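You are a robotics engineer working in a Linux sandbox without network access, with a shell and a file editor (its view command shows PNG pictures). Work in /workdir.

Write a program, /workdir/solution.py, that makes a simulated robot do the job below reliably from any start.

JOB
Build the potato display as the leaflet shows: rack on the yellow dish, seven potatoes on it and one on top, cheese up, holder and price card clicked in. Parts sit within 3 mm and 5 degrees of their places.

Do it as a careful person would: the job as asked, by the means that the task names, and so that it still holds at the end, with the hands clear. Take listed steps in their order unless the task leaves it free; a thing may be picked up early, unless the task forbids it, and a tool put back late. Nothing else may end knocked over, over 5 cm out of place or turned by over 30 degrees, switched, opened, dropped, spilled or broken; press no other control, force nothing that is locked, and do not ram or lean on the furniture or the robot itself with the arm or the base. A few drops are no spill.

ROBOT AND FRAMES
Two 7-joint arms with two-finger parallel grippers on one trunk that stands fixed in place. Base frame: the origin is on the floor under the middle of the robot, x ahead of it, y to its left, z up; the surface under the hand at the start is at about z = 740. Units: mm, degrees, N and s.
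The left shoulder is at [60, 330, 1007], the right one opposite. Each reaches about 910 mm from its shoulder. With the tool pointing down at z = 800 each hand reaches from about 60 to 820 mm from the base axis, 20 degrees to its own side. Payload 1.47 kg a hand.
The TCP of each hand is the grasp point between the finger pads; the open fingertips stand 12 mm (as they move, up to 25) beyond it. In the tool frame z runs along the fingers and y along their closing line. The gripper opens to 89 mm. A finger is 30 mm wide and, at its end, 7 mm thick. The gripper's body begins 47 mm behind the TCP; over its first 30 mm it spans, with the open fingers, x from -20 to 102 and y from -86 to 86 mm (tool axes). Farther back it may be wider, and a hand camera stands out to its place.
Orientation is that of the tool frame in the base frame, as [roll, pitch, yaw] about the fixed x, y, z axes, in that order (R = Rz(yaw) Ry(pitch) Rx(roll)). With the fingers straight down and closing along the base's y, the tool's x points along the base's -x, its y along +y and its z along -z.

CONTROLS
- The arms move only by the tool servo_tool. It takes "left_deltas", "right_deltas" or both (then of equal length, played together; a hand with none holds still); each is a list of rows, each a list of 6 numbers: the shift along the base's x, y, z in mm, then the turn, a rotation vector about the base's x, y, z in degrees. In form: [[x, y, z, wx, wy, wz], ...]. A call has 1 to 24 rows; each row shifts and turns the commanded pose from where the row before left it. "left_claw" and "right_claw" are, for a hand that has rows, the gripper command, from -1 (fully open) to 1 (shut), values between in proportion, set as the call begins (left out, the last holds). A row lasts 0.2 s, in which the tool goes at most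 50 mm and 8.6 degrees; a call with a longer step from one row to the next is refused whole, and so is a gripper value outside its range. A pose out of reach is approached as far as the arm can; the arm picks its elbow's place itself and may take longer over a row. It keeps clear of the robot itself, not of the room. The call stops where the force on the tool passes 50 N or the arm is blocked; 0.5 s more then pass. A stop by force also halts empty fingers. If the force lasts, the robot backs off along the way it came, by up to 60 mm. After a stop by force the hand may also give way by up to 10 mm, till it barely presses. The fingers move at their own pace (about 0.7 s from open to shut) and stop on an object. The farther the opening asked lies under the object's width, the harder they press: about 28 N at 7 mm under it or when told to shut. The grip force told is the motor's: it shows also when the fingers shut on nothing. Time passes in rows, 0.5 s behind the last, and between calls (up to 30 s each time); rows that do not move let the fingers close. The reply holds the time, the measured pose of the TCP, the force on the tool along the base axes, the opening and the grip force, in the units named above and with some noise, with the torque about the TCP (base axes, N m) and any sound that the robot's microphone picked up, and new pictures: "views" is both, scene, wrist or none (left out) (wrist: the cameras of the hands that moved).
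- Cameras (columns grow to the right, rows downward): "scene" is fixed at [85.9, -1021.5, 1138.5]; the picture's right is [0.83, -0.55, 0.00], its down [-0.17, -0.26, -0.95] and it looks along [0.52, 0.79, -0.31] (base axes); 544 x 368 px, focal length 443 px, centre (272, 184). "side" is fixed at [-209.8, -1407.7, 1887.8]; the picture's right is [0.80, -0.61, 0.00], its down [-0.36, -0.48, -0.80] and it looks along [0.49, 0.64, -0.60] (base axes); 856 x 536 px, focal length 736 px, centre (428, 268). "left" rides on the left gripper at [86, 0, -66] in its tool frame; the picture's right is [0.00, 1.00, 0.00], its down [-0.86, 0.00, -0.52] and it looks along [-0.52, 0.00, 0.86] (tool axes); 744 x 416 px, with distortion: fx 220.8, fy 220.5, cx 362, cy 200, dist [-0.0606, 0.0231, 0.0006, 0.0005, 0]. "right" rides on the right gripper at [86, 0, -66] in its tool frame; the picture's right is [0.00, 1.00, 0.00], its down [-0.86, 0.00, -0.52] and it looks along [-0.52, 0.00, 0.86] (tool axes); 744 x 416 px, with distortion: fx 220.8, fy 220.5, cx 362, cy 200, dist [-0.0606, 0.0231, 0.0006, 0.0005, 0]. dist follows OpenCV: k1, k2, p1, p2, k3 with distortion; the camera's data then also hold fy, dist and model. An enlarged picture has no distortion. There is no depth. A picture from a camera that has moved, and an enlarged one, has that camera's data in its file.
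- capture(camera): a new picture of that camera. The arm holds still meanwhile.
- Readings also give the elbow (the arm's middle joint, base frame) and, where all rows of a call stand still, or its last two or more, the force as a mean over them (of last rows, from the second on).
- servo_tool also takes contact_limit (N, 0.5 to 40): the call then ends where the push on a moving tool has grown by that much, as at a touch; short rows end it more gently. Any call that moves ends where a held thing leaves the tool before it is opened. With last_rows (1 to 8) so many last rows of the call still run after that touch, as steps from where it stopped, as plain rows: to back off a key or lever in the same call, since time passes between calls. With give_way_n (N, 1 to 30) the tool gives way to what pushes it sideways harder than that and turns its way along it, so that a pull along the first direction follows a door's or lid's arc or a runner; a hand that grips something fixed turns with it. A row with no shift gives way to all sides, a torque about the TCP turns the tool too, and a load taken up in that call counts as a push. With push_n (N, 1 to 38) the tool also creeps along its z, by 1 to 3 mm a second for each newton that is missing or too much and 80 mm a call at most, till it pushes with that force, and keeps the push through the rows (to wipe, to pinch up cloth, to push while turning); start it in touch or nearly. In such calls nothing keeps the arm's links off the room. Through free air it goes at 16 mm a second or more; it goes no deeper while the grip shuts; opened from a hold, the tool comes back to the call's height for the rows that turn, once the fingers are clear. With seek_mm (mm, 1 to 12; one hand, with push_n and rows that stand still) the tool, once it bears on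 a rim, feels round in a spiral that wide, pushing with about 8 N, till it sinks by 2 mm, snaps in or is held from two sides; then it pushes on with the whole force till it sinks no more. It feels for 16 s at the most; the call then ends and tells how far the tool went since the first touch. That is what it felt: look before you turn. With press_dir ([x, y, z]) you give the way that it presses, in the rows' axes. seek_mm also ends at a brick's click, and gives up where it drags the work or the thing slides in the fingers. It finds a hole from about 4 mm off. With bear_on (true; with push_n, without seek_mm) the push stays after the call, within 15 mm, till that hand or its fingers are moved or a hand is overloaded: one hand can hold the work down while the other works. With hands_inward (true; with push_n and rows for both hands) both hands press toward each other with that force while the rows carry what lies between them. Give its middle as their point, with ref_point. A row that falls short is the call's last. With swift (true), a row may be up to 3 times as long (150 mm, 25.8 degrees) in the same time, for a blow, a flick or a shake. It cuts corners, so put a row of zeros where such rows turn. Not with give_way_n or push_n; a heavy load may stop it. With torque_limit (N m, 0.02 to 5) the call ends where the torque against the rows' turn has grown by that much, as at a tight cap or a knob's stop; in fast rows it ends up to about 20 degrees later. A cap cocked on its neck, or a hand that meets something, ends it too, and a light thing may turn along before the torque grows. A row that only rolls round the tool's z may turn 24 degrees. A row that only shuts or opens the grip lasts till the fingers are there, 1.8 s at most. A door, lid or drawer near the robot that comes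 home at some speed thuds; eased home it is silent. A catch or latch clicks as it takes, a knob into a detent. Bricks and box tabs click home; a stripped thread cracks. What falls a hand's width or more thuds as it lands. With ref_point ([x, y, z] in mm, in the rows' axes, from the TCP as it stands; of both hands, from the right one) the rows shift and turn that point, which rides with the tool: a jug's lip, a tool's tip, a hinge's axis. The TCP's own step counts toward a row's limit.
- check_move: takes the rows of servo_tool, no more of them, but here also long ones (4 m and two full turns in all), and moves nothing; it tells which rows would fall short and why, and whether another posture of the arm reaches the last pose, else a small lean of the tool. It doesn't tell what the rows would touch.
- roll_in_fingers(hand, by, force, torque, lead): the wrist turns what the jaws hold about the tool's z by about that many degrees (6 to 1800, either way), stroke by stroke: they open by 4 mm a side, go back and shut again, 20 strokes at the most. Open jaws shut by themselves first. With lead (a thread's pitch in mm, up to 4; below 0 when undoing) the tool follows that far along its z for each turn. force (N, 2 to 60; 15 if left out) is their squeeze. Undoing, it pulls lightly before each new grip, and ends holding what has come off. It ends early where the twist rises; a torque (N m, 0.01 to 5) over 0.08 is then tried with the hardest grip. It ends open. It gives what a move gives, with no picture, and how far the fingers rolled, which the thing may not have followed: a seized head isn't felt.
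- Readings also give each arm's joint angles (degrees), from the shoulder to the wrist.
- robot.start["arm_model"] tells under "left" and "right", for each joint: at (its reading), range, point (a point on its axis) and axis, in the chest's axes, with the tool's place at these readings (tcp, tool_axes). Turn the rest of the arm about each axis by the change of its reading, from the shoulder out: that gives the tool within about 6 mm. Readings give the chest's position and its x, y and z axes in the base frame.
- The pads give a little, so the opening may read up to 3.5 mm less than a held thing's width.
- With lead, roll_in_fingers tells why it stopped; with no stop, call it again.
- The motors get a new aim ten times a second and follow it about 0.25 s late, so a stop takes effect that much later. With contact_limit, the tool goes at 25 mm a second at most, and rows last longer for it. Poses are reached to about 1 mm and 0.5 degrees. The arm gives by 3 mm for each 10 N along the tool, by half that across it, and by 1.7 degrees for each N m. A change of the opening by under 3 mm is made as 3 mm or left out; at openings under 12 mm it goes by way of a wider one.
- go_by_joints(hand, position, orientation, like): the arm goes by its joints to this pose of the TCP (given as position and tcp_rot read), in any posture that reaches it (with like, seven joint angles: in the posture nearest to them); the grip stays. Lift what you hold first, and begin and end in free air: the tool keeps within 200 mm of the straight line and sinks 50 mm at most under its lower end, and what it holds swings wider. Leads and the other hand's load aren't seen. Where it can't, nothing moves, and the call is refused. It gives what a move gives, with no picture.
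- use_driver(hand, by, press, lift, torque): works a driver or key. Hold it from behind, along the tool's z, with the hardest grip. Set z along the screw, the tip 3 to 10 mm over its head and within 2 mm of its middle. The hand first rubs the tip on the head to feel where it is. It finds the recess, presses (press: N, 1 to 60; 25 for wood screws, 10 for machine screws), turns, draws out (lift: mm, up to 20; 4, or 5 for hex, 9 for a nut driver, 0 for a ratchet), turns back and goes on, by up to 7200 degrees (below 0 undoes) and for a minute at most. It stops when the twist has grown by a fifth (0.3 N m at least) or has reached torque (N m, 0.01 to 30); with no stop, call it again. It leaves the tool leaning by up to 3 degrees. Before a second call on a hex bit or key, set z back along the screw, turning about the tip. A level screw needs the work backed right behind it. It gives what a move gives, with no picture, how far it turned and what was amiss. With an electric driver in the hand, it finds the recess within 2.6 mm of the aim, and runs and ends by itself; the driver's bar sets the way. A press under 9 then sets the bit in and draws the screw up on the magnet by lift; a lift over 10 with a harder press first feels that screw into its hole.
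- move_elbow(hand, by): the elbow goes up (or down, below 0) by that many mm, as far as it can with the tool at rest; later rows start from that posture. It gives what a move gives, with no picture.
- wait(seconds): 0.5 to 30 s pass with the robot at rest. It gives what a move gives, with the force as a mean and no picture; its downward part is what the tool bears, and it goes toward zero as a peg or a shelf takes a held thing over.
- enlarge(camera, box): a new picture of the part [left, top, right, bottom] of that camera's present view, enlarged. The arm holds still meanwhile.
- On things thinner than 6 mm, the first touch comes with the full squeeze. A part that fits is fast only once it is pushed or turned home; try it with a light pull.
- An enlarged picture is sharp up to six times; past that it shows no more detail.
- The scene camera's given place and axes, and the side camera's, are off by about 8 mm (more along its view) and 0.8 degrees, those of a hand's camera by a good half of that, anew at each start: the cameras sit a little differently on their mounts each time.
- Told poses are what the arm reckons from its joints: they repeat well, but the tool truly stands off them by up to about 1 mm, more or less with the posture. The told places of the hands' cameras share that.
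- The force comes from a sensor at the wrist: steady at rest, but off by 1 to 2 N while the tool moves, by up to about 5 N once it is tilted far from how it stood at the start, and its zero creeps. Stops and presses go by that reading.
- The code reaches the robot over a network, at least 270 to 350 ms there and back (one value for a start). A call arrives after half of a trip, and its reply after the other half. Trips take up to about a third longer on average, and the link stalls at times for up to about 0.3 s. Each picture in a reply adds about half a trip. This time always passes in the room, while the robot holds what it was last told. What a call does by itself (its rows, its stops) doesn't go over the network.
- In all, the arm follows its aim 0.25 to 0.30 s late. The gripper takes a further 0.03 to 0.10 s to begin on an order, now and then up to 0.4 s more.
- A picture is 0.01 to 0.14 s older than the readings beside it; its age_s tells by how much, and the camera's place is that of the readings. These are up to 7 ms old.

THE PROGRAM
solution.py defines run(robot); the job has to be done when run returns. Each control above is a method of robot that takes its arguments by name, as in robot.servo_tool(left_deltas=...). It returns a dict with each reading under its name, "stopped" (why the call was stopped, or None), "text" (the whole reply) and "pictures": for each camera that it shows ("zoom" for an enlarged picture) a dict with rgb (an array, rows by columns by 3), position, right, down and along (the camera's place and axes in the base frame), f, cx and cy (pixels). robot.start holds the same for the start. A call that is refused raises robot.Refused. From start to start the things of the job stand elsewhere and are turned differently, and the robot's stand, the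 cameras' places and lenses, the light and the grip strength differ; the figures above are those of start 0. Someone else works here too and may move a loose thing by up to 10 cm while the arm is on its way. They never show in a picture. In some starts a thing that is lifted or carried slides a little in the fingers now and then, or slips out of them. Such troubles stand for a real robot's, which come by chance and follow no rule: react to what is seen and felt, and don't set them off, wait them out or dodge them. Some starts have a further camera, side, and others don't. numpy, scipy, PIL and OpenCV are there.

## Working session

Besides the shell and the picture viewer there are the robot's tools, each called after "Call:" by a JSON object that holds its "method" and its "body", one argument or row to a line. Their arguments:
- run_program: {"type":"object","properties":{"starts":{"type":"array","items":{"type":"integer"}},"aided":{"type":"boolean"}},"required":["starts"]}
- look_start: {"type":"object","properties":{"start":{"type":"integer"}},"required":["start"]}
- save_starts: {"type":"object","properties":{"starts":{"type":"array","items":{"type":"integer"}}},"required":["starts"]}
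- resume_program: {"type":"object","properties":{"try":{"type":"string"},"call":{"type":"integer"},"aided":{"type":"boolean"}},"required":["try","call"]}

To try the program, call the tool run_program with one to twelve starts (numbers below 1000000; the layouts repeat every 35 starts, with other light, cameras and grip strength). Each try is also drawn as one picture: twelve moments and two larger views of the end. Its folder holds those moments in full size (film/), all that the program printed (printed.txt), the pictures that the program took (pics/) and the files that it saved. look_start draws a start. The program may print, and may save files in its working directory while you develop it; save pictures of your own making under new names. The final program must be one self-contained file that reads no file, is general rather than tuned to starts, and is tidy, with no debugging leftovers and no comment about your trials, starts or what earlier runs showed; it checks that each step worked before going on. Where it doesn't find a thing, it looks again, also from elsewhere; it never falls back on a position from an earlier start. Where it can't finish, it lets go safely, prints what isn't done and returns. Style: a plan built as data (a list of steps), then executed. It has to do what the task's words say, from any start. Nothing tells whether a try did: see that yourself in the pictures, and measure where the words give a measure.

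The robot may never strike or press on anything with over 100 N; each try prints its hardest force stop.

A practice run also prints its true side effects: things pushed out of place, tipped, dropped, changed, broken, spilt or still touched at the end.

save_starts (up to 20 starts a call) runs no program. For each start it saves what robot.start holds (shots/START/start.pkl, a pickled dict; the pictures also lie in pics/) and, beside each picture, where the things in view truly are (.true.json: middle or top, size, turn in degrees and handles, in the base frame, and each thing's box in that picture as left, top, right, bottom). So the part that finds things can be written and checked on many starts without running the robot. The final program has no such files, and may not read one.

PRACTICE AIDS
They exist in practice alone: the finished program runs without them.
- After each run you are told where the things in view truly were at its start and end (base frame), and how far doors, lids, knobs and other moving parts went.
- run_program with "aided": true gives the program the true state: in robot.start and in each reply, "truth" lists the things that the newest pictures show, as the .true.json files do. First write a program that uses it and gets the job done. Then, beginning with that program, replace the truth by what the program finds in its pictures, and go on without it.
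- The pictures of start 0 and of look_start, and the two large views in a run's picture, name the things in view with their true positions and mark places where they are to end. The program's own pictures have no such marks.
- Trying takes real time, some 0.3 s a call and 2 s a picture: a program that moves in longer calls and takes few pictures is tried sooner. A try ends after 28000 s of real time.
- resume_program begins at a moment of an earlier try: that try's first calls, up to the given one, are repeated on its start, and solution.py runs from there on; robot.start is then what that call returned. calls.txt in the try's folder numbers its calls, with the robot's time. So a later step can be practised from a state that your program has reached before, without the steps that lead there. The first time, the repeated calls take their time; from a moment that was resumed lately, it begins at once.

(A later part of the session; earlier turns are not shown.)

```bash
cd /workdir; sed -n 1,520p solution.py
```

```text
"""Builds the potato display: rack on the dish, seven potatoes and one on top, holder and price card clicked in.

Everything is measured with the hand cameras, by fitting the parts' shapes to enlarged pictures. The right hand builds;
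the left one hands over potatoes that lie too far off and watches the card go in. PLAN, at the end, lists the steps.
Poses are 4 x 4 matrices in the base frame; lengths are in millimetres, angles in degrees.
"""
import collections
import contextlib
import itertools

import cv2
import numpy as np
from numpy.linalg import inv, norm
from scipy.ndimage import gaussian_filter1d
from scipy.optimize import least_squares
from scipy.spatial import cKDTree
from scipy.spatial.transform import Rotation

# The herb specks on a potato's cheese, in the axes that the potato has on the leaflet.
SPECKS = np.array([
    (-29.10, -10.43, 1.13), (-26.98, 4.61, -0.56), (-26.58, 1.42, -0.73), (-25.06, 10.02, -0.39),
    (-23.79, -14.21, -0.33), (-22.75, 10.89, -1.10), (-19.91, 16.21, 0.17), (-19.79, -10.53, -1.53),
    (-17.23, 1.25, -0.74), (-15.44, -18.29, -0.93), (-14.97, 5.33, -0.46), (-12.78, 13.59, -1.05),
    (-11.20, -21.28, 0.15), (-11.20, 17.04, 0.01), (-10.70, 3.22, -0.03), (-6.97, 11.25, -0.71),
    (-6.20, 7.87, 0.52), (-5.82, -12.51, -0.35), (-5.22, 12.42, -0.90), (-4.94, -7.53, 0.06),
    (-4.85, 10.79, -0.65), (-2.39, 18.46, -0.55), (-0.99, 16.00, -1.09), (-0.22, 13.31, -0.98),
    (3.14, -12.67, 0.07), (5.49, 18.26, -0.58), (6.74, -20.35, 0.75), (8.40, -6.05, 0.48),
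    (10.96, 1.68, 0.94), (11.10, -1.01, 0.80), (11.66, -9.02, 0.01), (13.59, 11.51, -0.50),
    (15.22, -5.07, 0.64), (15.99, 2.47, 0.85), (18.25, 7.62, 0.10), (18.57, -6.66, 0.48),
    (20.98, -9.88, 1.74), (23.60, -6.00, 1.64), (27.82, 0.50, 1.50),
])

POTATO_GRIP, POTATO_HALF, POTATO_Z = (-0.7, -1.6, -5), (33.5, 26.5), 785

# Where the leaflet puts each potato's cheese, in the rack's axes (y toward the holder's socket).
PLACES = {
    'back right': (48, 70, 40.5), 'back left': (-48, 70, 40.5),
    'right': (77, 0, 40.5), 'middle': (0, 0, 40.5), 'left': (-77, 0, 40.5),
    'front right': (48, -70, 40.5), 'front left': (-48, -70, 40.5),
    'top': (0, 0, 80.5),
}

# The parts' shapes in their own axes (a box is its lowest and highest corner), and their heights on the table.
TABLE_MIDDLE, TABLE_HALF, TABLE_Z = (600, -200), (420, 660), 740
DISH_HALF, SQUARENESS, RIM_Z = 135, 3.2, 811
RACK_HALF, PITCH, RACK_Z = 117.5, 235 / 19, 760
SOCKET = np.array([0, 108, 24])
BLOCK, BLOCK_Z = ((-115, -22, -28), (115, 22, 0)), 768
BAR = (-48.5, -4.5, 115), (48.5, 4.5, 131)
BAR_FRONT = (-48.5, -4.5, 115), (48.5, -1, 131)
STEM = (-6, -1.5, 0), (6, 1.5, 115)
CARD = (-45, -1, 0), (45, 1, 70)

# The arms: shoulders, the wrist joint's offset beside and behind the TCP, and how far that joint goes from the shoulder.
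SHOULDERS = {'left': (60, 330, 1007), 'right': (60, -330, 1007)}
WRIST = (76, 247)
REACH, EASY_REACH = 630, 555
LEVEL_POSTURE = (-103, 21, 0, 126, 48, 115, 113)
OPEN, HOOK_REACH = 88.7, 112
CAMERA_CORNERS = [(102, -25, -47), (102, 25, -47)]

# Balls (x, y, z, radius) that cover the hand and what it has to keep clear of.
HAND_BALLS = [(0, 55, -55, 32), (0, -55, -55, 32), (0, 0, -70, 40), (86, 0, -66, 25), (-35, 0, -115, 32),
              (0, 0, -150, 42), (0, 0, -200, 42), (0, 0, -260, 45)]
RACK_BALLS = [(117, 0, 15, 22), (-117, 0, 15, 22), (0, 108, 15, 12)]
SIGN_BALLS = [(x, 108, z, 8) for x in (-45, 0, 45) for z in (120, 155, 185)]
BLOCK_BALLS = [(x, 0, -22, 25) for x in range(-100, 101, 25)] + [(x, 0, 33, 18) for x in (28, 58, 88)]

# Where the cameras look from: over the table (with the hand's tilt), for the tray, and from the tray's middle.
VIEWPOINTS = [((600, -380, 1220), 26), ((680, -400, 1200), 15), ((580, -540, 1160), 10), ((620, -200, 1200), 20)]
LOOKOUTS = [(540, 150, 1130), (600, 60, 1100), (480, 260, 1130)]
TRAY_VIEWS = [(-45, 0, 430), (-170, -90, 400), (-130, 90, 400)]

# Facing, tilt, distance and sidestep of the views of one potato that calibrate a camera.
CALIBRATION_VIEWS = [(-80, 0, 150, 0), (0, 20, 190, 90), (0, 20, 280, 0), (0, 20, 190, -90), (80, 0, 150, 0)]

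# Spots that are searched for room: for a potato (from the tray's middle), for the holder, and for a hand at the table's edge.
FREE_SPOTS = [*itertools.product((-88, -44, 0), (-75, -37, 0, 37)),
              *itertools.product((-215, -265), (-60, -20, -100, 20, -140, 60))]
OPEN_GROUND = list(itertools.product(range(400, 601, 40), (-590, -540, -640)))
FREE_EDGE, EDGE_VIEW = (230, -635), (300, -635, 1020)

AXES = ('x', 'y', 'z', 'roll', 'pitch', 'yaw')
FLAT, UPRIGHT = ('x', 'y', 'yaw'), ('x', 'z', 'pitch')
ATTEMPTS = 6


# ---------------------------------------------------------------- geometry

def turn(axis, degrees):
    return cv2.Rodrigues(np.radians(degrees) * np.eye(3)['xyz'.index(axis)])[0]


def frame(axes=np.eye(3), origin=(0, 0, 0)):
    pose = np.eye(4)
    pose[:3, :3], pose[:3, 3] = axes, origin
    return pose


def level(x, y, z, yaw=0):
    """An upright pose."""
    return frame(turn('z', yaw), (x, y, z))


def twist(values):
    """The pose given by three shifts and a rotation vector."""
    return frame(Rotation.from_rotvec(values[3:], degrees=True).as_matrix(), values[:3])


def shifted(pose, x=0, y=0, z=0):
    """The pose moved along the base's axes."""
    return level(x, y, z) @ pose


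def apply(pose, points):
    return np.asarray(points, float) @ pose[:3, :3].T + pose[:3, 3]


def wrap(angle, period=360):
    return (angle + period / 2) % period - period / 2


def yaw_of(pose):
    return np.degrees(np.arctan2(pose[1, 0] - pose[0, 1], pose[0, 0] + pose[1, 1]))


def tilt_of(pose):
    return np.degrees(np.arccos(np.clip(pose[2, 2], -1, 1)))


def upright(pose, z=None):
    return level(pose[0, 3], pose[1, 3], pose[2, 3] if z is None else z, yaw_of(pose))


def apart(a, b):
    """Level distance between two poses."""
    return norm(a[:2, 3] - b[:2, 3])


def angle_between(a, b):
    return np.degrees(Rotation.from_matrix(a[:3, :3].T @ b[:3, :3]).magnitude())


def line(start, end, count):
    return np.linspace(start, end, count)


class View:
    """A picture and the place of its camera."""

    def __init__(self, picture, mount=np.eye(4)):
        self.rgb = np.asarray(picture['rgb'])[..., :3].astype(np.float32)
        axes = np.array([picture['right'], picture['down'], picture['along']], float).T
        self.told = frame(Rotation.from_matrix(axes).as_matrix(), picture['position'])
        self.pose = self.told @ mount
        self.focal = np.array([picture['f'], picture.get('fy') or picture['f']], float)
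        self.centre = np.array([picture['cx'], picture['cy']], float) - 0.5
        self.lens = np.zeros(5) if picture.get('dist') is None else np.array(picture['dist'], float)

    def project(self, points, camera=None):
        local = apply(inv(self.pose if camera is None else camera), points)
        depth = np.maximum(local[..., 2], 1e-3)
        x, y = np.clip(local[..., 0] / depth, -9, 9), np.clip(local[..., 1] / depth, -9, 9)
        k1, k2, p1, p2, k3 = self.lens
        r2 = x * x + y * y
        gain = 1 + r2 * (k1 + r2 * (k2 + r2 * k3))
        bent = [x * gain + 2 * p1 * x * y + p2 * (r2 + 2 * x * x), y * gain + p1 * (r2 + 2 * y * y) + 2 * p2 * x * y]
        return np.stack(bent, -1) * self.focal + self.centre

    def rays(self, pixels):
        plain = ((np.asarray(pixels, float) - self.centre) / self.focal).reshape(-1, 1, 2)
        plain = cv2.undistortPointsIter(plain, np.eye(3), self.lens, None, None, (3, 30, 1e-8))
        return np.c_[plain.reshape(-1, 2), np.ones(len(plain))] @ self.pose[:3, :3].T

    def on_plane(self, rays, plane):
        """Where rays from the camera meet the x-y plane of a pose, in that pose's axes."""
        eye, rays = apply(inv(plane), self.pose[:3, 3]), rays @ plane[:3, :3]
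        return eye[:2] - rays[:, :2] * eye[2] / rays[:, 2:]

    def scale(self, point):
        """Pixels to the millimetre at a point."""
        return self.focal[0] / max(apply(inv(self.pose), point)[2], 20)

    def sample(self, image, points):
        """The image's values at a 2-D array of points; NaN outside the picture."""
        pixels = np.clip(self.project(points), -9, 9999).astype(np.float32)
        return cv2.remap(image.astype(np.float32), pixels, None, cv2.INTER_LINEAR, borderValue=(np.nan,) * 4)

    def plan(self, image, plane, half, step):
        """The image redrawn on a plane: rows along its x, columns along its y."""
        x, y = (np.arange(-h, h + step / 2, step) for h in half)
        grid = np.stack([*np.meshgrid(x, y, indexing='ij'), np.zeros((len(x), len(y)))], -1)
        return self.sample(image, apply(plane, grid))


# ---------------------------------------------------------------- seeing potatoes

def find_specks(view, scale):
    """Pixel positions of the dark green specks on cheese."""
    image = cv2.GaussianBlur(view.rgb, (0, 0), max(0.6, 0.16 * scale)) + 4
    size = max(int(4.5 * scale) | 1, 5)
    disc = cv2.getStructuringElement(cv2.MORPH_ELLIPSE, (size, size))
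    red, green = (cv2.morphologyEx(image[..., k], cv2.MORPH_CLOSE, disc) for k in (0, 1))
    blue = cv2.blur(image[..., 2], (size, size))
    dark = 1 - image[..., 0] / red
    mask = (dark > 0.24) & (image[..., 1] / image[..., 0] > 0.9 * green / red) & (blue < 0.72 * red) & (red > 45)
    count, labels, stats, _ = cv2.connectedComponentsWithStats(mask.astype(np.uint8))
    label, weight = labels[mask], dark[mask] - 0.15
    total = np.bincount(label, weight, count) + 1e-9
    centres = np.c_[np.bincount(label, weight * columns, count), np.bincount(label, weight * rows, count)]
    area = stats[:, cv2.CC_STAT_AREA] / scale ** 2
    return (centres / total[:, None])[(area > 0.25) & (area < 20) & (total > 1e-6)]


def vote_shift(view, rays, guess, radius):
    """The shift in the guess's plane that puts most of the pattern on specks, and its votes."""
    bins = 2 * int(radius) + 1
    cells = np.rint(view.on_plane(rays, guess)[:, None] - SPECKS[:, :2]).reshape(-1, 2) + bins // 2
    cells = cells[((cells >= 0) & (cells < bins)).all(1)].astype(int)
    votes = np.bincount(cells @ (bins, 1), minlength=bins ** 2).reshape(bins, bins).astype(np.float32)
    votes = cv2.GaussianBlur(votes, (0, 0), 0.8, borderType=cv2.BORDER_CONSTANT)
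    x, y = np.unravel_index(votes.argmax(), votes.shape)
    return votes.max(), shifted(guess, *guess[:3, :2] @ (x - bins // 2, y - bins // 2))


def match_specks(view, pixels, pose, scale):
    """Refines a potato's pose; returns it with the pattern's points and the pixels matched to them."""
    tree = cKDTree(pixels)
    for gate in (2.5, 1.8, 1.2, 0.8, 0.5, 0.4):
        distance, nearest = tree.query(view.project(apply(pose, SPECKS)))
        points, seen = SPECKS[distance < gate * scale], pixels[nearest[distance < gate * scale]]
        if len(points) < 8:
            break

        def misfit(change):
            error = (view.project(apply(pose @ twist(change), points)) - seen).ravel() / scale
            return np.r_[error, change * 0.02]

        pose = pose @ twist(least_squares(misfit, np.zeros(6), loss='cauchy', f_scale=gate / 3, max_nfev=8).x)
    return pose, points, seen


def see_potato(view, guesses, radius):
    """The pose of the potato near one of the guesses (or None), and the matches that it rests on.

    The guesses come in batches, the likeliest first; a batch is only tried while no good match is found."""
    best, scale = (None, [], None), None
    for batch in guesses:
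        if scale is None:
            scale = view.scale(batch[0][:3, 3])
            pixels = find_specks(view, scale)
        if len(pixels) < 14:
            break
        rays = view.rays(pixels)
        for _, start in sorted((vote_shift(view, rays, guess, radius) for guess in batch), key=lambda v: -v[0])[:10]:
            best = max(best, match_specks(view, pixels, start, scale), key=lambda match: len(match[1]))
            if len(best[1]) >= 26:
                return best
    return best if len(best[1]) >= 17 else (None, None, None)


def any_way_round(pose):
    return [pose @ level(0, 0, 0, yaw) for yaw in range(0, 360, 4)]


def tipped(blob, tilt, headings):
    """Guesses for a potato that has tipped by that much, its cheese looking one of those ways."""
    middle = blob[:3, 3] - (0, 0, 20)
    return [guess for heading in headings
            for guess in any_way_round(frame(turn('z', heading) @ turn('y', tilt), middle) @ level(0, 0, 20))]


def any_way_up(pose):
    """Batches of guesses for a potato whose cheese shows from above."""
    yield any_way_round(pose)
    for tilt in (41, 22, 60):
        yield tipped(pose, tilt, range(0, 360, 20))


def leaning(pose):
    """Guesses for a potato that may have turned a little in the fingers."""
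    return nearby(pose, roll=(8, 8), pitch=(18, 6), yaw=(10, 5))


def spot_potatoes(view, height):
    """Rough poses of yellow or brown things as thick as a potato whose tops lie at that height."""
    cast = np.median(view.rgb / (view.rgb.mean(-1, keepdims=True) + 1), (0, 1))
    red, green, blue = np.moveaxis(view.rgb / cast, -1, 0)
    tint = (np.min([red, 1.6 * green, 1.5 * red - 0.5 * green], 0) - blue) / (red + 110)
    mask = cv2.GaussianBlur(np.nan_to_num(table_map(view, tint, height - 12, 2)), (0, 0), 1.5) > 0.13
    mask = cv2.morphologyEx(mask.astype(np.uint8), cv2.MORPH_CLOSE, (np.hypot(*stencil_axes(8, 2)) < 9).astype(np.uint8))
    depth = cv2.GaussianBlur(2 * cv2.distanceTransform(mask, cv2.DIST_L2, 5), (0, 0), 2)
    return [level(*table_point(row, column, 2), height) for value, row, column in peaks(depth, 60, 23) if value > 11]


def see_face_down(view, blob):
    """A potato that shows only its skin, as four poses that each lean a little another way; or none."""
    angle = np.radians(np.arange(0, 360, 6))
    rim = outline(loop(np.c_[np.c_[np.cos(angle), np.sin(angle)] * POTATO_HALF, 0 * angle]), 50)
    guesses = nearby(shifted(blob, z=-28), x=(12, 3), y=(12, 3), yaw=(90, 10))
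    pose = see_outline([(view, rim, woodiness)], guesses, FLAT, gap=3, least=0.12)
    return [] if pose is None else [pose @ level(0, 0, 7, yaw) @ frame(turn('y', 175)) for yaw in (90, 270, 0, 180)]


def find_tray(blobs):
    """The middle of the three rows of potatoes among yellow things, or None."""
    if len(blobs) < 6:
        return None
    middles = np.array([blob[:3, 3] - (x, y, 0) for blob in blobs for x in (-97, 0, 97) for y in (-84, 0, 84)])
    votes = norm(middles[:, None] - middles, axis=-1) < 22
    best = votes[votes.sum(1).argmax()]
    return level(*middles[best].mean(0)) if best.sum() >= 6 else None


def solve_mount(sightings, potato):
    """The camera's offset on its mount and the potato's pose that agree with all sightings, and the misfit left."""
    def misfit(change):
        mount, pose = twist(change[:6]), potato @ twist(change[6:])
        errors = [(view.project(apply(pose, points), view.told @ mount) - seen) / view.scale(potato[:3, 3])
                  for view, points, seen in sightings]
        return np.r_[np.concatenate(errors).ravel(), change[:3] * 0.05, change[3:6] * 0.5]

    fit = least_squares(misfit, np.zeros(12))
    return twist(fit.x[:6]), potato @ twist(fit.x[6:]), np.sqrt(np.mean(fit.fun ** 2))


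# ---------------------------------------------------------------- fitting outlines to pictures

def outline(segments, spacing):
    """Points along straight segments, each with the direction of its segment."""
    rows = []
    for start, end in np.array(segments, float):
        count = max(1, round(norm(end - start) / spacing))
        rows += [[*(start + (end - start) * (k + 0.5) / count), *(end - start) / norm(end - start)] for k in range(count)]
    return np.array(rows)


def loop(corners):
    return list(zip(corners, np.roll(corners, -1, 0)))


def wire_response(profiles):
    """High where a profile crosses something thin, be it lighter or darker than its ground."""
    ground = np.median(profiles, 1, keepdims=True)
    return gaussian_filter1d(norm(profiles - ground, axis=-1), 2.5, axis=1)


def whiteness(rgb):
    return rgb[..., 2]


def lightness(rgb):
    return 100 * np.log(rgb[..., 2] + 20)


def woodiness(rgb):
    return 200 * (rgb[..., 0] - rgb[..., 2]) / (rgb[..., 0] + rgb[..., 2] + 30)


def greyness(rgb):
    return -woodiness(rgb)


def blackness(rgb):
    return -60 * np.log(np.maximum(rgb.max(-1), 42))


def likeness(view, plane, half):
    """A quality that is highest at the colour that a patch of a plane has."""
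    colour = np.median(np.nan_to_num(view.plan(view.rgb, plane, half, 2)).reshape(-1, 3), 0)
    return lambda rgb: -60 * norm(np.log((rgb + 20) / (colour + 20)), axis=-1)


def trace(view, pose, model, response, reach):
    """Looks across each point of a model for its line; returns those that are found, with pixel and normal."""
    points, along = apply(pose, model[:, :3]), model[:, 3:6] @ pose[:3, :3].T
    across = np.cross(points - view.pose[:3, 3], along)
    across /= norm(across, axis=1, keepdims=True)
    step = max(0.25, reach / 16)
    offsets = np.arange(-16, 17) * step
    strip = points[:, None] + offsets[:, None] * across[:, None]
    profiles = np.mean([view.sample(view.rgb, strip + slide * along[:, None]) for slide in (-2, -1, 0, 1, 2)], 0)
    inside = np.isfinite(profiles).all((1, 2))
    strength = response(np.nan_to_num(profiles))
    best = (strength * np.exp(-0.5 * (offsets / reach) ** 2))[:, 1:-1].argmax(1) + 1
    before, peak, after = (strength[np.arange(len(best)), best + k] for k in (-1, 0, 1))
    offset = offsets[best] + step * np.clip((before - after) / np.minimum(2 * (before + after - 2 * peak), -1e-6), -1, 1)
    found = inside & (peak > 5) & (np.abs(offset) < 1.1 * reach)
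    pixels = view.project(points + offset[:, None] * across)
    tangent = view.project(points + offset[:, None] * across + along) - pixels
    normal = tangent[:, ::-1] * (1, -1) / (norm(tangent, axis=1, keepdims=True) + 1e-9)
    size = np.abs(((view.project(points + across) - view.project(points)) * normal).sum(1)) + 1e-9
    return model[found, :3], pixels[found], (normal / size[:, None])[found], inside.sum()


def fit_outline(looks, pose, reaches, free):
    """Fits a pose to looks (a view, a model and a response each); returns it with the share of the models that agrees."""
    free, share = [AXES.index(axis) for axis in free], 0
    for reach in reaches:
        traces = [(view, *trace(view, pose, model, response, reach)) for view, model, response in looks]

        def moved(change):
            values = np.zeros(6)
            values[free] = change
            return pose @ twist(values)

        def misfit(change):
            trial = moved(change)
            return np.concatenate([((view.project(apply(trial, points)) - pixels) * normal).sum(1)
                                   for view, points, pixels, normal, _ in traces] + [change * 0.05])

        fit = least_squares(misfit, np.zeros(len(free)), loss='cauchy', f_scale=reach / 4, max_nfev=12)
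        pose = moved(fit.x)
        share = (np.abs(fit.fun[:-len(free)]) < 0.7).sum() / max(20, sum(t[-1] for t in traces))
    return pose, share


def drop_of(quality):
    return lambda profiles: -4 * gaussian_filter1d(quality(profiles), 1.5, axis=1, order=1)


def see_outline(looks, guesses, free, gap=2, least=0.5):
    """The pose near one of the guesses at which each look's quality drops across its model's outline, or None."""
    score = 0
    for view, model, quality in looks:
        points = np.array([apply(guess, model[:, :3]) for guess in guesses])
        across = np.cross(points - view.pose[:3, 3], np.array([model[:, 3:] @ guess[:3, :3].T for guess in guesses]))
        across *= gap / norm(across, axis=-1, keepdims=True)
        image = cv2.GaussianBlur(quality(view.rgb), (0, 0), max(0.6, 0.5 * gap * view.scale(points[0].mean(0))))
        score += np.nansum(np.clip(view.sample(image, points - across) - view.sample(image, points + across), -25, 25), 1)
    looks = [(view, model, drop_of(quality)) for view, model, quality in looks]
    start = guesses[score.argmax()]
    pose, share = fit_outline(looks, start, (2 * gap, max(gap, 2), 2, 2), free)
    return pose if share > least and apart(pose, start) < 6 * gap else None


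def nearby(pose, **ranges):
    """Poses round one, in steps along or about its own axes; each range is a span and a step."""
    steps = [np.arange(-span, span + 1e-6, step) for span, step in (ranges.get(axis, (0, 1)) for axis in AXES)]
    return [pose @ twist(values) for values in itertools.product(*steps)]


def peaks(score, count, gap):
    """The highest cells of a map, no two closer than the gap."""
    score, found = np.nan_to_num(score, nan=-np.inf), []
    rows, columns = np.indices(score.shape)
    for _ in range(count):
        row, column = np.unravel_index(score.argmax(), score.shape)
        found.append((score[row, column], row, column))
        score[np.hypot(rows - row, columns - column) < gap] = -np.inf
    return found


def stand_out(image, inner, outer):
    """How far an image's mean under one stencil exceeds its mean under another, for each place."""
    known = np.isfinite(image).astype(np.float32)
    means = []
    for stencil in (inner, outer):
        stencil = stencil.astype(np.float32) / stencil.sum()
        total, cover = (cv2.filter2D(layer, -1, stencil, borderType=cv2.BORDER_CONSTANT)
                        for layer in (np.nan_to_num(image), known))
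        means.append(np.where(cover > 0.5, total / np.maximum(cover, 0.5), np.nan))
    return means[0] - means[1]


def stencil_axes(radius, step, yaw=0):
    x, y = np.mgrid[-(radius // step):radius // step + 1, -(radius // step):radius // step + 1] * step
    cos, sin = np.cos(np.radians(yaw)), np.sin(np.radians(yaw))
    return x * cos + y * sin, y * cos - x * sin


def table_map(view, image, height, step):
    """An image redrawn on a level plane over the work table."""
    return view.plan(image, level(*TABLE_MIDDLE, height), TABLE_HALF, step)


def table_point(row, column, step):
    return np.array(TABLE_MIDDLE) - TABLE_HALF + step * np.array([row, column])


# ---------------------------------------------------------------- seeing the dish and the rack

def dish_model():
    angle = np.radians(np.arange(0, 360, 3.0))
    radius = DISH_HALF / (np.abs(np.cos(angle)) ** SQUARENESS + np.abs(np.sin(angle)) ** SQUARENESS) ** (1 / SQUARENESS)
    return outline(loop(np.c_[radius * np.cos(angle), radius * np.sin(angle), 0 * angle]), 50)


def rack_model():
    """The middle of each piece of wire between two crossings, the frame's straight parts included."""
    wires, cells = (np.arange(20) - 9.5) * PITCH, (np.arange(19) - 9) * PITCH
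    pieces = [(a, b) for a in wires for b in cells if abs(a) + abs(b) < 17.4 * PITCH]
    return np.array([(a, b, 0.8 * (abs(a) < 110), 0, 1, 0) for a, b in pieces]
                    + [(b, a, -0.8 * (abs(a) < 110), 1, 0, 0) for a, b in pieces])


DISH, RACK = dish_model(), rack_model()
RACK_REAR = RACK[(RACK[:, 1] > 75) & (np.abs(RACK[:, 0]) > 28)]


def beyond_rim(dish, points):
    """About how far outside the dish's rim each point lies."""
    local = np.abs(apply(inv(dish), points)[..., :2])
    return (local ** SQUARENESS).sum(-1) ** (1 / SQUARENESS) - DISH_HALF


def spot_dish(view):
    """Rough poses of large white things in a wide picture, likeliest first."""
    radius = np.hypot(*stencil_axes(200, 8))
    score = stand_out(table_map(view, whiteness(view.rgb), RIM_Z, 8), radius < 125, (radius > 160) & (radius < 200))
    return [level(*table_point(row, column, 8), RIM_Z, -90) for value, row, column in peaks(score, 3, 20) if value > 15]


def see_dish(view, guess):
    """The pose of the dish's rim near a guess, its y axis pointing away from the robot, or None."""
    guesses = nearby(guess, x=(24, 8), y=(24, 8), yaw=(40, 10))
    pose = see_outline([(view, DISH, whiteness)], guesses, ('x', 'y', 'z', 'yaw'), gap=4, least=0.45)
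    if pose is None or abs(pose[2, 3] - RIM_Z) > 6:
        return None
```

```bash
cd /workdir; sed -n 520,960p solution.py
```

```text
        return None
    return level(*pose[:3, 3], yaw_of(guess) + wrap(yaw_of(pose) - yaw_of(guess), 90))


def dish_still_at(view, dish):
    """Whether the stretch of rim that shows beside a rack held over it lies where it did."""
    eye = eye_in(view, dish)
    arc = DISH[(DISH[:, 0] * np.sign(eye[0]) > 127) & (DISH[:, 1] * np.sign(eye[1]) > -40), :3]
    inside, outside = (view.sample(whiteness(view.rgb), apply(dish, arc[:, None] * parts[:, None]))
                       for parts in (np.linspace(0.96, 0.995, 8), np.linspace(1.035, 1.1, 8)))
    return np.mean(inside.max(1) > 1.08 * outside.max(1)) > 0.6


def wiriness(view, point):
    """High on thin grey things; NaN on and beside black and coloured things."""
    scale = view.scale(point)
    image = cv2.GaussianBlur(view.rgb, (0, 0), max(0.6, 0.45 * scale))
    ground = cv2.medianBlur(np.clip(image, 0, 255).astype(np.uint8), max(5, int(7 * scale) | 1)).astype(np.float32)
    detail = cv2.GaussianBlur(norm(image - ground, axis=-1), (0, 0), max(0.5, 0.5 * scale))
    plain = (ground.max(-1) > 45) & (ground.min(-1) > 0.55 * ground.max(-1))
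    plain = cv2.erode(plain.astype(np.uint8), np.ones((5, 5)))
    return np.where(plain, np.tanh(detail / (6 + 0.06 * ground.mean(-1))), np.nan)


def spot_rack(view, height):
    """Rough poses of wiry squares at a height, likeliest first; at the table's height white things don't count."""
    wires = table_map(view, np.nan_to_num(wiriness(view, (*TABLE_MIDDLE, height))), height, 2)
    grey = cv2.GaussianBlur(table_map(view, view.rgb.mean(-1), height, 2), (5, 5), 2)
    white = (grey > 1.25 * np.nanmedian(grey)) & (height < RIM_Z)
    wires = cv2.GaussianBlur(wires * ~white, (3, 3), 2)[::3, ::3]
    scores = []
    for yaw in range(0, 90, 6):
        side = np.abs(stencil_axes(204, 6, yaw)).max(0)
        scores.append(np.nan_to_num(stand_out(wires, side < 118, (side > 126) & (side < 146)), nan=-1))
    return [level(*table_point(row, column, 6), height, 6 * np.argmax(scores, 0)[row, column])
            for value, row, column in peaks(np.max(scores, 0), 3, 25) if value > 0.05]


def grid_contrast(view, wires, poses, model):
    """For each pose and piece of wire, how much more wiry the picture is on it than beside it."""
    gaps = model[:, :3] + PITCH / 2 * model[:, [4, 3, 5]] * np.sign(model[:, :3])
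    on, off = (view.sample(wires, np.array([apply(pose, points) for pose in poses])) for points in (model[:, :3], gaps))
    return on - off


def see_rack(view, guesses, free=AXES, count_cells=True, model=RACK):
    """The pose of the rack near one of the guesses, or None."""
    wires = wiriness(view, guesses[0][:3, 3])
    pose = guesses[np.nansum(grid_contrast(view, wires, guesses, model[::3]), 1).argmax()]
    visible = model[np.isfinite(view.sample(wires, apply(pose, model[None, :, :3]))[0])]
    if len(visible) < 30:
        return None
    pose = fit_outline([(view, visible, wire_response)], pose, (4, 3), free)[0]
    if count_cells:
        poses = [pose @ level(x * PITCH, y * PITCH, 0) for x in (0, -1, 1) for y in (0, -1, 1)]
        contrast = grid_contrast(view, wires, poses, RACK)
        usual = np.nansum(contrast[0]) / max(1, np.isfinite(contrast[0]).sum())
        pose = poses[np.nansum(contrast - 0.5 * usual, 1).argmax()]
    pose, share = fit_outline([(view, visible, wire_response)], pose, (3, 2), free)
    return pose if share > 0.4 else None


def rack_way_round(view, pose):
    """Of the rack's four quarter turns the one that has the socket and the sharp corner where they are seen."""
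    wires = np.nan_to_num(wiriness(view, pose[:3, 3]))
    grey = cv2.GaussianBlur(view.rgb.mean(-1), (0, 0), 0.7)
    corner = np.r_[line((-117.5, -117.5, 0), (-117.5, -112, 0), 5), line((-117.5, -117.5, 0), (-112, -117.5, 0), 5)]
    mouth = SOCKET + line((-4, 0, -2), (4, 0, -2), 5)
    lips = np.r_[mouth + (0, 4.3, 2), mouth + (0, -4.3, 2)]
    darkest, lightest = cv2.erode(grey, np.ones((3, 3))), cv2.dilate(grey, np.ones((3, 3)))
    turns = [pose @ level(0, 0, 0, yaw) for yaw in (0, 90, 180, 270)]

    def mean(image, points):
        values = view.sample(image, np.array([apply(turned, points) for turned in turns]))
        return np.nan_to_num(values, nan=float(np.median(image))).mean(1)

    score = mean(wires, corner) + 1.5 * (1 - mean(darkest, mouth) / mean(lightest, lips))
    return turns[score.argmax()] if score.max() - np.sort(score)[-2] > 0.25 else None


def see_lying_rack(view, guess):
    pose = see_rack(view, nearby(guess, x=(18, 2), y=(18, 2), yaw=(6, 1.5)), free=FLAT)
    return None if pose is None else rack_way_round(view, pose)


# ---------------------------------------------------------------- seeing the block, the holder and the card

HOLDER_STAND, CARD_STAND = level(-57.5, 0, -22), level(57.5, 0, -22)
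HOLDER_LYING = frame(turn('x', -88.5)) @ level(0, 0, -123)
CARD_LYING = frame(turn('x', -90)) @ level(0, 0, -35, 180)
CARD_FACE = frame(turn('x', 90), (0, 0, 32))
CARD_CORNERS = np.array([(-45, 35, 0), (45, 35, 0), (45, -35, 0), (-45, -35, 0)], float)


def silhouette(box, eye, spacing=4):
    """The outline of a box (lowest and highest corner) as seen from a point; the box lies on the same side all round."""
    box, edges = np.array(box, float), []
    for axis, side in itertools.product(range(3), (0, 1)):
        if (eye[axis] - box[side, axis]) * (2 * side - 1) > 0:
            corners = [np.roll((side, u, v), axis) for u, v in ((0, 0), (1, 0), (1, 1), (0, 1))][::2 * side - 1]
            edges += loop(np.array([box[corner, range(3)] for corner in corners]))
    pairs = [(tuple(a), tuple(b)) for a, b in edges]
    return outline([(a, b) for a, b in pairs if (b, a) not in pairs], spacing)


def hidden(points, box, eye):
    """Which points lie behind a box as seen from a point."""
    with np.errstate(divide='ignore'):
        cuts = (np.array(box, float)[:, None] - eye) / (points[:, :3] - eye)
    enter, leave = cuts.min(0).max(1), cuts.max(0).min(1)
    return (enter < leave) & (enter < 1)


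def eye_in(view, pose):
    return apply(inv(pose), view.pose[:3, 3])


def block_model(view, pose):
    return silhouette(BLOCK, eye_in(view, pose), 6)


def bar_model(view, pose, lowest=0):
    edges = silhouette(BAR, eye_in(view, pose), 2)
    return edges[edges[:, 2] >= lowest]


def tip_model(view, pose):
    edges = silhouette(STEM, eye_in(view, pose), 1)
    return edges[edges[:, 2] < 4]


def holder_model(view, pose, lowest, box=BAR):
    """The bar's outline, and that of the stem above a height, which runs the other way as the stem is the lighter."""
    eye = eye_in(view, pose)
    bar, stem = silhouette(box, eye), silhouette(STEM, eye, 3)
    stem = stem[(stem[:, 2] >= lowest) & (stem[:, 2] < STEM[1][2] - 2) & ~hidden(stem, BAR, eye)]
    return np.r_[bar * (1, 1, 1, -1, -1, -1), stem]


def card_model(view, pose, lowest):
    edges = silhouette(CARD, eye_in(view, pose), 3)
    return edges[edges[:, 2] >= lowest]


def see_card_at_bar(view, holder, guesses, heights):
    """The pose of a card in the plane of the holder's bar, going by its edges between two heights; or None."""
    likely = guesses[len(guesses) // 2]
    corners = view.project(apply(holder, list(itertools.product(*zip(*BAR)))))
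    cv2.fillConvexPoly(view.rgb, cv2.convexHull(corners.astype(np.int32)), (np.nan,) * 3)
    edges = card_model(view, likely, heights[0])
    return see_outline([(view, edges[edges[:, 2] < heights[1]], likeness(view, likely @ CARD_FACE, (32, 12)))], guesses, UPRIGHT)


def spot_block(view):
    """Rough poses of wooden oblongs of the block's size, likeliest first."""
    wood, yaws, scores = table_map(view, np.clip(woodiness(view.rgb), 0, 70), BLOCK_Z - 7, 4), range(-174, 1, 6), []
    for yaw in yaws:
        x, y = np.abs(stencil_axes(160, 4, yaw)) - np.reshape(BLOCK[1][:2], (2, 1, 1))
        inner, outer = (x < -5) & (y < -4), (x < 35) & (y < 34) & ((x > 9) | (y > 14))
        scores.append(np.nan_to_num(stand_out(wood, inner, outer), nan=-1))
    return [level(*table_point(row, column, 4), BLOCK_Z, yaws[np.argmax(scores, 0)[row, column]])
            for value, row, column in peaks(np.max(scores, 0), 8, 30) if value > 12]


def beyond_block(block, points):
    """Level distance of points from the block."""
    return norm(np.maximum(np.abs(apply(inv(block), points)[..., :2]) - BLOCK[1][:2], 0), axis=-1)


def see_block(view, guess):
    guesses = nearby(guess, x=(28, 4), y=(28, 4), yaw=(12, 3))
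    return see_outline([(view, block_model(view, guess), woodiness)], guesses, FLAT, gap=3, least=0.4)


def see_standing_holder(view, block):
    guess = block @ HOLDER_STAND
    guesses = nearby(guess, x=(6, 1.5), y=(6, 1.5), yaw=(8, 4))
    return see_outline([(view, holder_model(view, guess, 26), lightness)], guesses, FLAT)


def see_set_holder(view, seat):
    """The holder near its seat, going by the black top of its bar; or None."""
    looks, light = [(view, bar_model(view, seat, BAR[1][2]), blackness)], view.rgb.max(-1)
    holder = see_outline(looks, nearby(seat, x=(4, 2), y=(8, 2), z=(12, 3)), FLAT + ('z',))
    top = view.plan(light, (seat if holder is None else holder) @ level(0, 0, BAR[1][2]), (40, 2), 1)
    return holder if np.median(top) < 0.6 * np.median(light) else None


def see_standing_card(view, block):
    """The card as it stands in its slot, square or askew; or None."""
    guess = block @ CARD_STAND
    looks = [(view, card_model(view, guess, 26), lightness)]
    card = see_outline(looks, nearby(guess, x=(6, 1.5), y=(6, 1.5), yaw=(8, 4)), FLAT, least=0.7)
    if card is None:
        guesses = nearby(guess @ level(0, 0, 50), x=(36, 3), z=(15, 3), pitch=(30, 6))
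        card = see_outline(looks, [pose @ level(0, 0, -35) for pose in guesses], ('y',) + UPRIGHT, least=0.7)
    wood, face = (np.median(view.plan(woodiness(view.rgb), plane, (30, 12), 2)) for plane in (
        block @ HOLDER_STAND @ level(0, 0, 22), (guess if card is None else card) @ frame(turn('x', 90), (0, 0, 50))))
    return card if face < wood / 2 else None


# ---------------------------------------------------------------- seeing a fallen holder or card

def spot_holder(view):
    """Rough poses of black oblongs of the size of the holder's bar."""
    light = table_map(view, view.rgb.max(-1), TABLE_Z + 5, 2).T
    contours = cv2.findContours((light < 0.5 * np.nanmedian(light)).astype(np.uint8), cv2.RETR_LIST, cv2.CHAIN_APPROX_SIMPLE)[0]
    return [level(*table_point(*middle, 2), TABLE_Z + 5, angle + 90 * np.argmax(size))
            for middle, size, angle in map(cv2.minAreaRect, contours) if 38 < max(size) < 60 and 3 < min(size) < 16]


def see_lying_holder(view, guess, block):
    """The pose of the bar of a fallen holder: z leaves its upper face, and y runs from the tip to the bar."""
    eye, stances = view.pose[:3, 3], [(0, 0)]
    if beyond_block(block, guess[:3, 3]) < 130:
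        stances += [(0, -16), (0, -32), (0, -46), (0, -58), (14, 6), (28, 0), (28, 16), (45, 25)]
    for (rise, slope), yaw in itertools.product(stances, (0, 180)):
        start = shifted(guess, *(eye - guess[:3, 3]) * rise / (eye[2] - guess[2, 3])) @ twist((0, 0, 0, 0, 0, yaw))
        lying = twist((0, 0, 0, slope, 0, 0)) @ HOLDER_LYING
        edges = holder_model(view, start @ lying, 40)
        looks = [(view, edges[edges[:, 2] < 113], lightness), (view, bar_model(view, start @ lying), blackness)]
        guesses = [pose @ lying for pose in nearby(start, x=(12, 3), y=(12, 3), yaw=(12, 3))]
        holder = see_outline(looks, guesses, AXES, least=0.82)
        if holder is not None:
            return holder @ inv(HOLDER_LYING)
    return None


def card_poses(view, hull):
    """Ways that a card may lie to show as a convex outline, each after its misfit: flat, or as its corners tell."""
    middle, size, angle = cv2.minAreaRect(view.on_plane(view.rays(hull), level(0, 0, TABLE_Z + 2)).astype(np.float32))
    yield norm(np.sort(size) - (70, 90)) / 6, level(*middle, TABLE_Z + 2, angle + 90 * np.argmax(size))
    corners = cv2.approxPolyDP(hull, 0.04 * cv2.arcLength(hull, True), True)
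    for points in (CARD_CORNERS, np.roll(CARD_CORNERS, 1, 0)) if len(corners) == 4 else ():
        plain = (view.rays(corners) @ view.pose[:3, :3])[:, :2].copy()
        _, turns, shifts, errors = cv2.solvePnPGeneric(points, plain, np.eye(3), None, flags=cv2.SOLVEPNP_IPPE)
        for spin, shift, error in zip(turns, shifts, errors.ravel()):
            pose = view.pose @ frame(cv2.Rodrigues(spin)[0], shift.ravel())
            yield error * norm(shift) + 20 * abs(apply(pose, points)[:, 2].min() - TABLE_Z) / norm(shift), pose


def may_lie(card, block):
    """Whether a card can rest so: about flat, or leaning on the block."""
    return tilt_of(card) < (55 if beyond_block(block, card[:3, 3]) < 55 else 15)


def spot_cards(view, block):
    """Rough poses of light things of the card's size that rest on the table or the block, best fit first."""
    light, fits = cv2.GaussianBlur(lightness(view.rgb), (0, 0), 1), []
    for rise in (12, 24, 36, 48):
        mask = cv2.morphologyEx((light > np.median(light) + rise).astype(np.uint8), cv2.MORPH_CLOSE, np.ones((5, 5)))
        hulls = map(cv2.convexHull, cv2.findContours(mask, cv2.RETR_LIST, cv2.CHAIN_APPROX_SIMPLE)[0])
        fits += [fit for hull in hulls if cv2.contourArea(hull) > 200 for fit in card_poses(view, hull)]
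    return [pose for misfit, pose in sorted(fits, key=lambda fit: fit[0]) if misfit < 4 and may_lie(pose, block)]


def see_lying_card(view, guess, block):
    """The pose of the middle of a fallen card: z leaves its upper face, and y runs toward its title."""
    for start in [pose @ CARD_LYING for pose in spot_cards(view, block) if apart(pose, guess) < 90][:6]:
        card = see_outline([(view, card_model(view, start, 0), lightness)], nearby(start, x=(4, 4), z=(4, 4)), AXES, least=0.7)
        if card is not None and may_lie(card @ inv(CARD_LYING), block):
            ends = [card @ inv(CARD_LYING) @ level(0, 0, 0, yaw) for yaw in (0, 180)]
            return min(ends, key=lambda end: view.plan(lightness(view.rgb), end @ level(0, 26, 0), (25, 3), 0.5).mean())
    return None


def see_table_edge(view):
    """A level pose on the table's front edge where a level hand has room beside the robot's stand; x points into the table."""
    edges = outline([((0, 50, 0), (0, -50, 0))], 3)
    guesses = nearby(level(*FREE_EDGE, TABLE_Z), x=(100, 2))
    return see_outline([(view, edges, lightness)], guesses, ('x', 'yaw'), gap=3, least=0.7)


# ---------------------------------------------------------------- the hands

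class Trouble(Exception):
    """Something did not go as it should."""


def need(value, complaint):
    """Passes a result on, unless it is missing or false."""
    if value is None or value is False or value is np.False_:
        raise Trouble(complaint)
    return value


def tool(point, facing, tilt=0):
    """A tool pose: its camera's side faces that way, and its fingers lean that way from straight down."""
    return frame(turn('z', facing) @ turn('y', -tilt) @ np.diag([1.0, -1.0, -1.0]), point)


def facing_of(pose):
    return np.degrees(np.arctan2(pose[1, 0] + pose[0, 1], pose[0, 0] - pose[1, 1]))


class Hand:
    """One arm with its gripper, its camera and what it holds."""

    def __init__(self, robot, name):
        self.robot, self.name, self.reply = robot, name, robot.start
        self.aim = self.pose
        model = robot.start['arm_model'][name]
        self.shoulder_sense = np.sign(model['axis'][0][2])
        self.wrist_sense = np.sign(np.dot(model['axis'][6], model['tool_axes'][2]))
        self.shoulder = np.array(SHOULDERS[name], float)
        self.lens = View(robot.start['pictures'][name])
        self.camera = inv(self.pose) @ self.lens.told
        self.mount = np.eye(4)
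        self.load = self.source = self.load_width = None
        self.heard_snap = False

    def read(self, key):
        return self.reply[self.name + '_' + key]

    @property
    def pose(self):
        return frame(Rotation.from_euler('xyz', self.read('tcp_rot'), degrees=True).as_matrix(), self.read('position'))

    @property
    def holds(self):
        return self.load is not None and 0.85 * self.load_width - 0.6 < self.read('width') < self.load_width + 12

    @property
    def twist(self):
        """How far the upper arm is turned about its length, or the forearm beyond what a leaning hand needs."""
        angles = np.abs(self.read('joint angles'))
        return max(angles[2], angles[4] - 30)

    def bearing(self, pose):
        x, y = pose[:2, 3] - self.shoulder[:2]
        return np.degrees(np.arctan2(y, x))

    def wrist_turn(self, pose):
        return abs(wrap(self.bearing(pose) - facing_of(pose)))

    def stretch(self, pose):
        """How far the wrist joint is from the shoulder at a tool pose."""
        offset = apply(inv(pose), self.shoulder) + (0, 0, WRIST[1])
        return np.hypot(offset[2], norm(offset[:2]) - WRIST[0])

    def clearance(self, pose, balls):
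        """How far the hand and its wrist stay from some balls (rows of x, y, z and radius) at a tool pose."""
        toward = apply(inv(pose), self.shoulder)[:2]
        body = np.array(HAND_BALLS + [(*(WRIST[0] * toward / norm(toward)), -WRIST[1], 65)])
        return (norm(apply(pose, body[:, :3])[:, None] - balls[:, :3], axis=-1) - body[:, 3:] - balls[:, 3]).min()

    def easiest(self, poses, ease=EASY_REACH):
        """The first pose that is reached with ease, else the one that stretches the arm least."""
        return min(poses, key=lambda pose: max(ease, self.stretch(pose)))

    def send(self, rows, width=None, **options):
        if width is not None:
            options[self.name + '_claw'] = float(np.clip(1 - 2 * width / OPEN, -1, 1))
        self.reply = self.robot.servo_tool(**{self.name + '_deltas': np.array(rows, float).tolist()}, **options)
        self.heard_snap = self.heard_snap or 'snap' in self.reply['text']
        if self.reply['stopped']:
            self.aim = self.pose
        return not self.reply['stopped']

    def path(self, goal, step, spin, pivot):
        """Poses from the present aim to the goal: the pivot goes straight, the wrist the way that its range allows."""
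        swing = wrap(facing_of(goal) - facing_of(self.aim))
        wrist = self.wrist_sense * self.read('joint angles')[6] + wrap(self.bearing(goal) - self.bearing(self.aim))
        if abs(wrist - swing) > 165 and abs(swing) > 20:
            swing = min(swing, swing - np.sign(swing) * 360, key=lambda s: abs(wrist - s))
        axes = self.aim[:3, :3]
        lean = Rotation.from_matrix(turn('z', -swing) @ goal[:3, :3] @ axes.T).as_rotvec(degrees=True)
        start, end = apply(self.aim, pivot), apply(goal, pivot)
        count = int(np.ceil(max(1, norm(end - start) / step, (abs(swing) + norm(lean)) / spin)))
        return [frame(turn('z', swing * part) @ Rotation.from_rotvec(lean * part, degrees=True).as_matrix() @ axes,
                      start + (end - start) * part) @ frame(origin=-np.array(pivot, float))
                for part in np.linspace(0, 1, count + 1)[1:]]

    def follow(self, poses, **options):
        """Goes through poses, a row for each; False where the arm was stopped."""
        rows = [[*(b[:3, 3] - a[:3, 3]), *Rotation.from_matrix(b[:3, :3] @ a[:3, :3].T).as_rotvec(degrees=True)]
                for a, b in zip([self.aim] + poses, poses)]
        if not all(self.send(rows[k:k + 24], **options) for k in range(0, len(rows), 24)):
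            return False
        self.aim = poses[-1]
        return True

    def push(self, goal, step, force, **options):
        """Goes slowly toward a pose; False where it met that much resistance first."""
        return self.follow(self.path(goal, step, 2, (0, 0, 0)), contact_limit=force, **options)

    def go(self, goal, step=40, spin=8, pivot=(0, 0, 0), **options):
        """Goes straight to a pose in free air."""
        for _ in range(3):
            need(self.follow(self.path(goal, step, spin, pivot), **options), f'the {self.name} hand was stopped')
            for _ in range(2):
                if norm(self.pose[:3, 3] - goal[:3, 3]) < 5 and angle_between(self.pose, goal) < 3:
                    return
                need(norm(self.read('contact_force')) < 15, f'the {self.name} hand has met something')
                self.pause()
            self.aim = self.pose
        raise Trouble(f'the {self.name} hand cannot get to where it should')

    def under(self, pose, height):
        """A pose raised to a height, or as far toward it as the arm reaches."""
        raised = [shifted(pose, z=rise) for rise in np.arange(height - pose[2, 3], 0, -10)]
        return self.easiest(raised + [pose], REACH)

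    def rise(self, height, **options):
        if self.aim[2, 3] < height - 2:
            self.go(self.under(self.aim, height), **options)

    def drawn_in(self, pose, way):
        """A pose brought that much nearer to the shoulder."""
        return shifted(pose, *turn('z', self.bearing(pose)) @ (-way, 0, 0))

    def in_reach(self, pose):
        """A pose drawn in toward the shoulder as far as the arm's reach asks."""
        return self.easiest([self.drawn_in(pose, way) for way in range(0, 150, 5)], REACH)

    def travel(self, goal, height, **options):
        """Goes up to a height, across, and down to the goal; nearer the shoulder where the straight way is out of reach."""
        self.rise(height, step=25)
        over = self.under(goal, height)
        excess = max(map(self.stretch, self.path(over, 40, 8, (0, 0, 0)))) - REACH - 12
        for pose in [self.drawn_in(self.aim, excess + 5), self.drawn_in(over, excess + 5), over] if excess > 0 else [over]:
            self.go(pose, **options)
        if self.aim[2, 3] > goal[2, 3]:
            self.go(goal, step=25)

    def withdraw(self, height):
        """Draws back along the fingers and up to a height, coming in toward the shoulder where reach asks for it."""
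        back = self.aim @ level(0, 0, -30 if self.aim[2, 3] < height else 0)
        for pose in (back, shifted(back, z=max(0, height - back[2, 3]))):
            self.go(self.in_reach(pose), step=15)

    def settle(self, goal):
        """Goes to a pose close by and takes out what the arm is off."""
        for _ in range(3):
            self.go(goal, step=10, spin=2)
            self.pause()
            if norm(self.pose[:3, 3] - goal[:3, 3]) < 0.4 and angle_between(self.pose, goal) < 0.25:
                break
            self.aim = self.pose

    def swing(self, goal, like=None):
```

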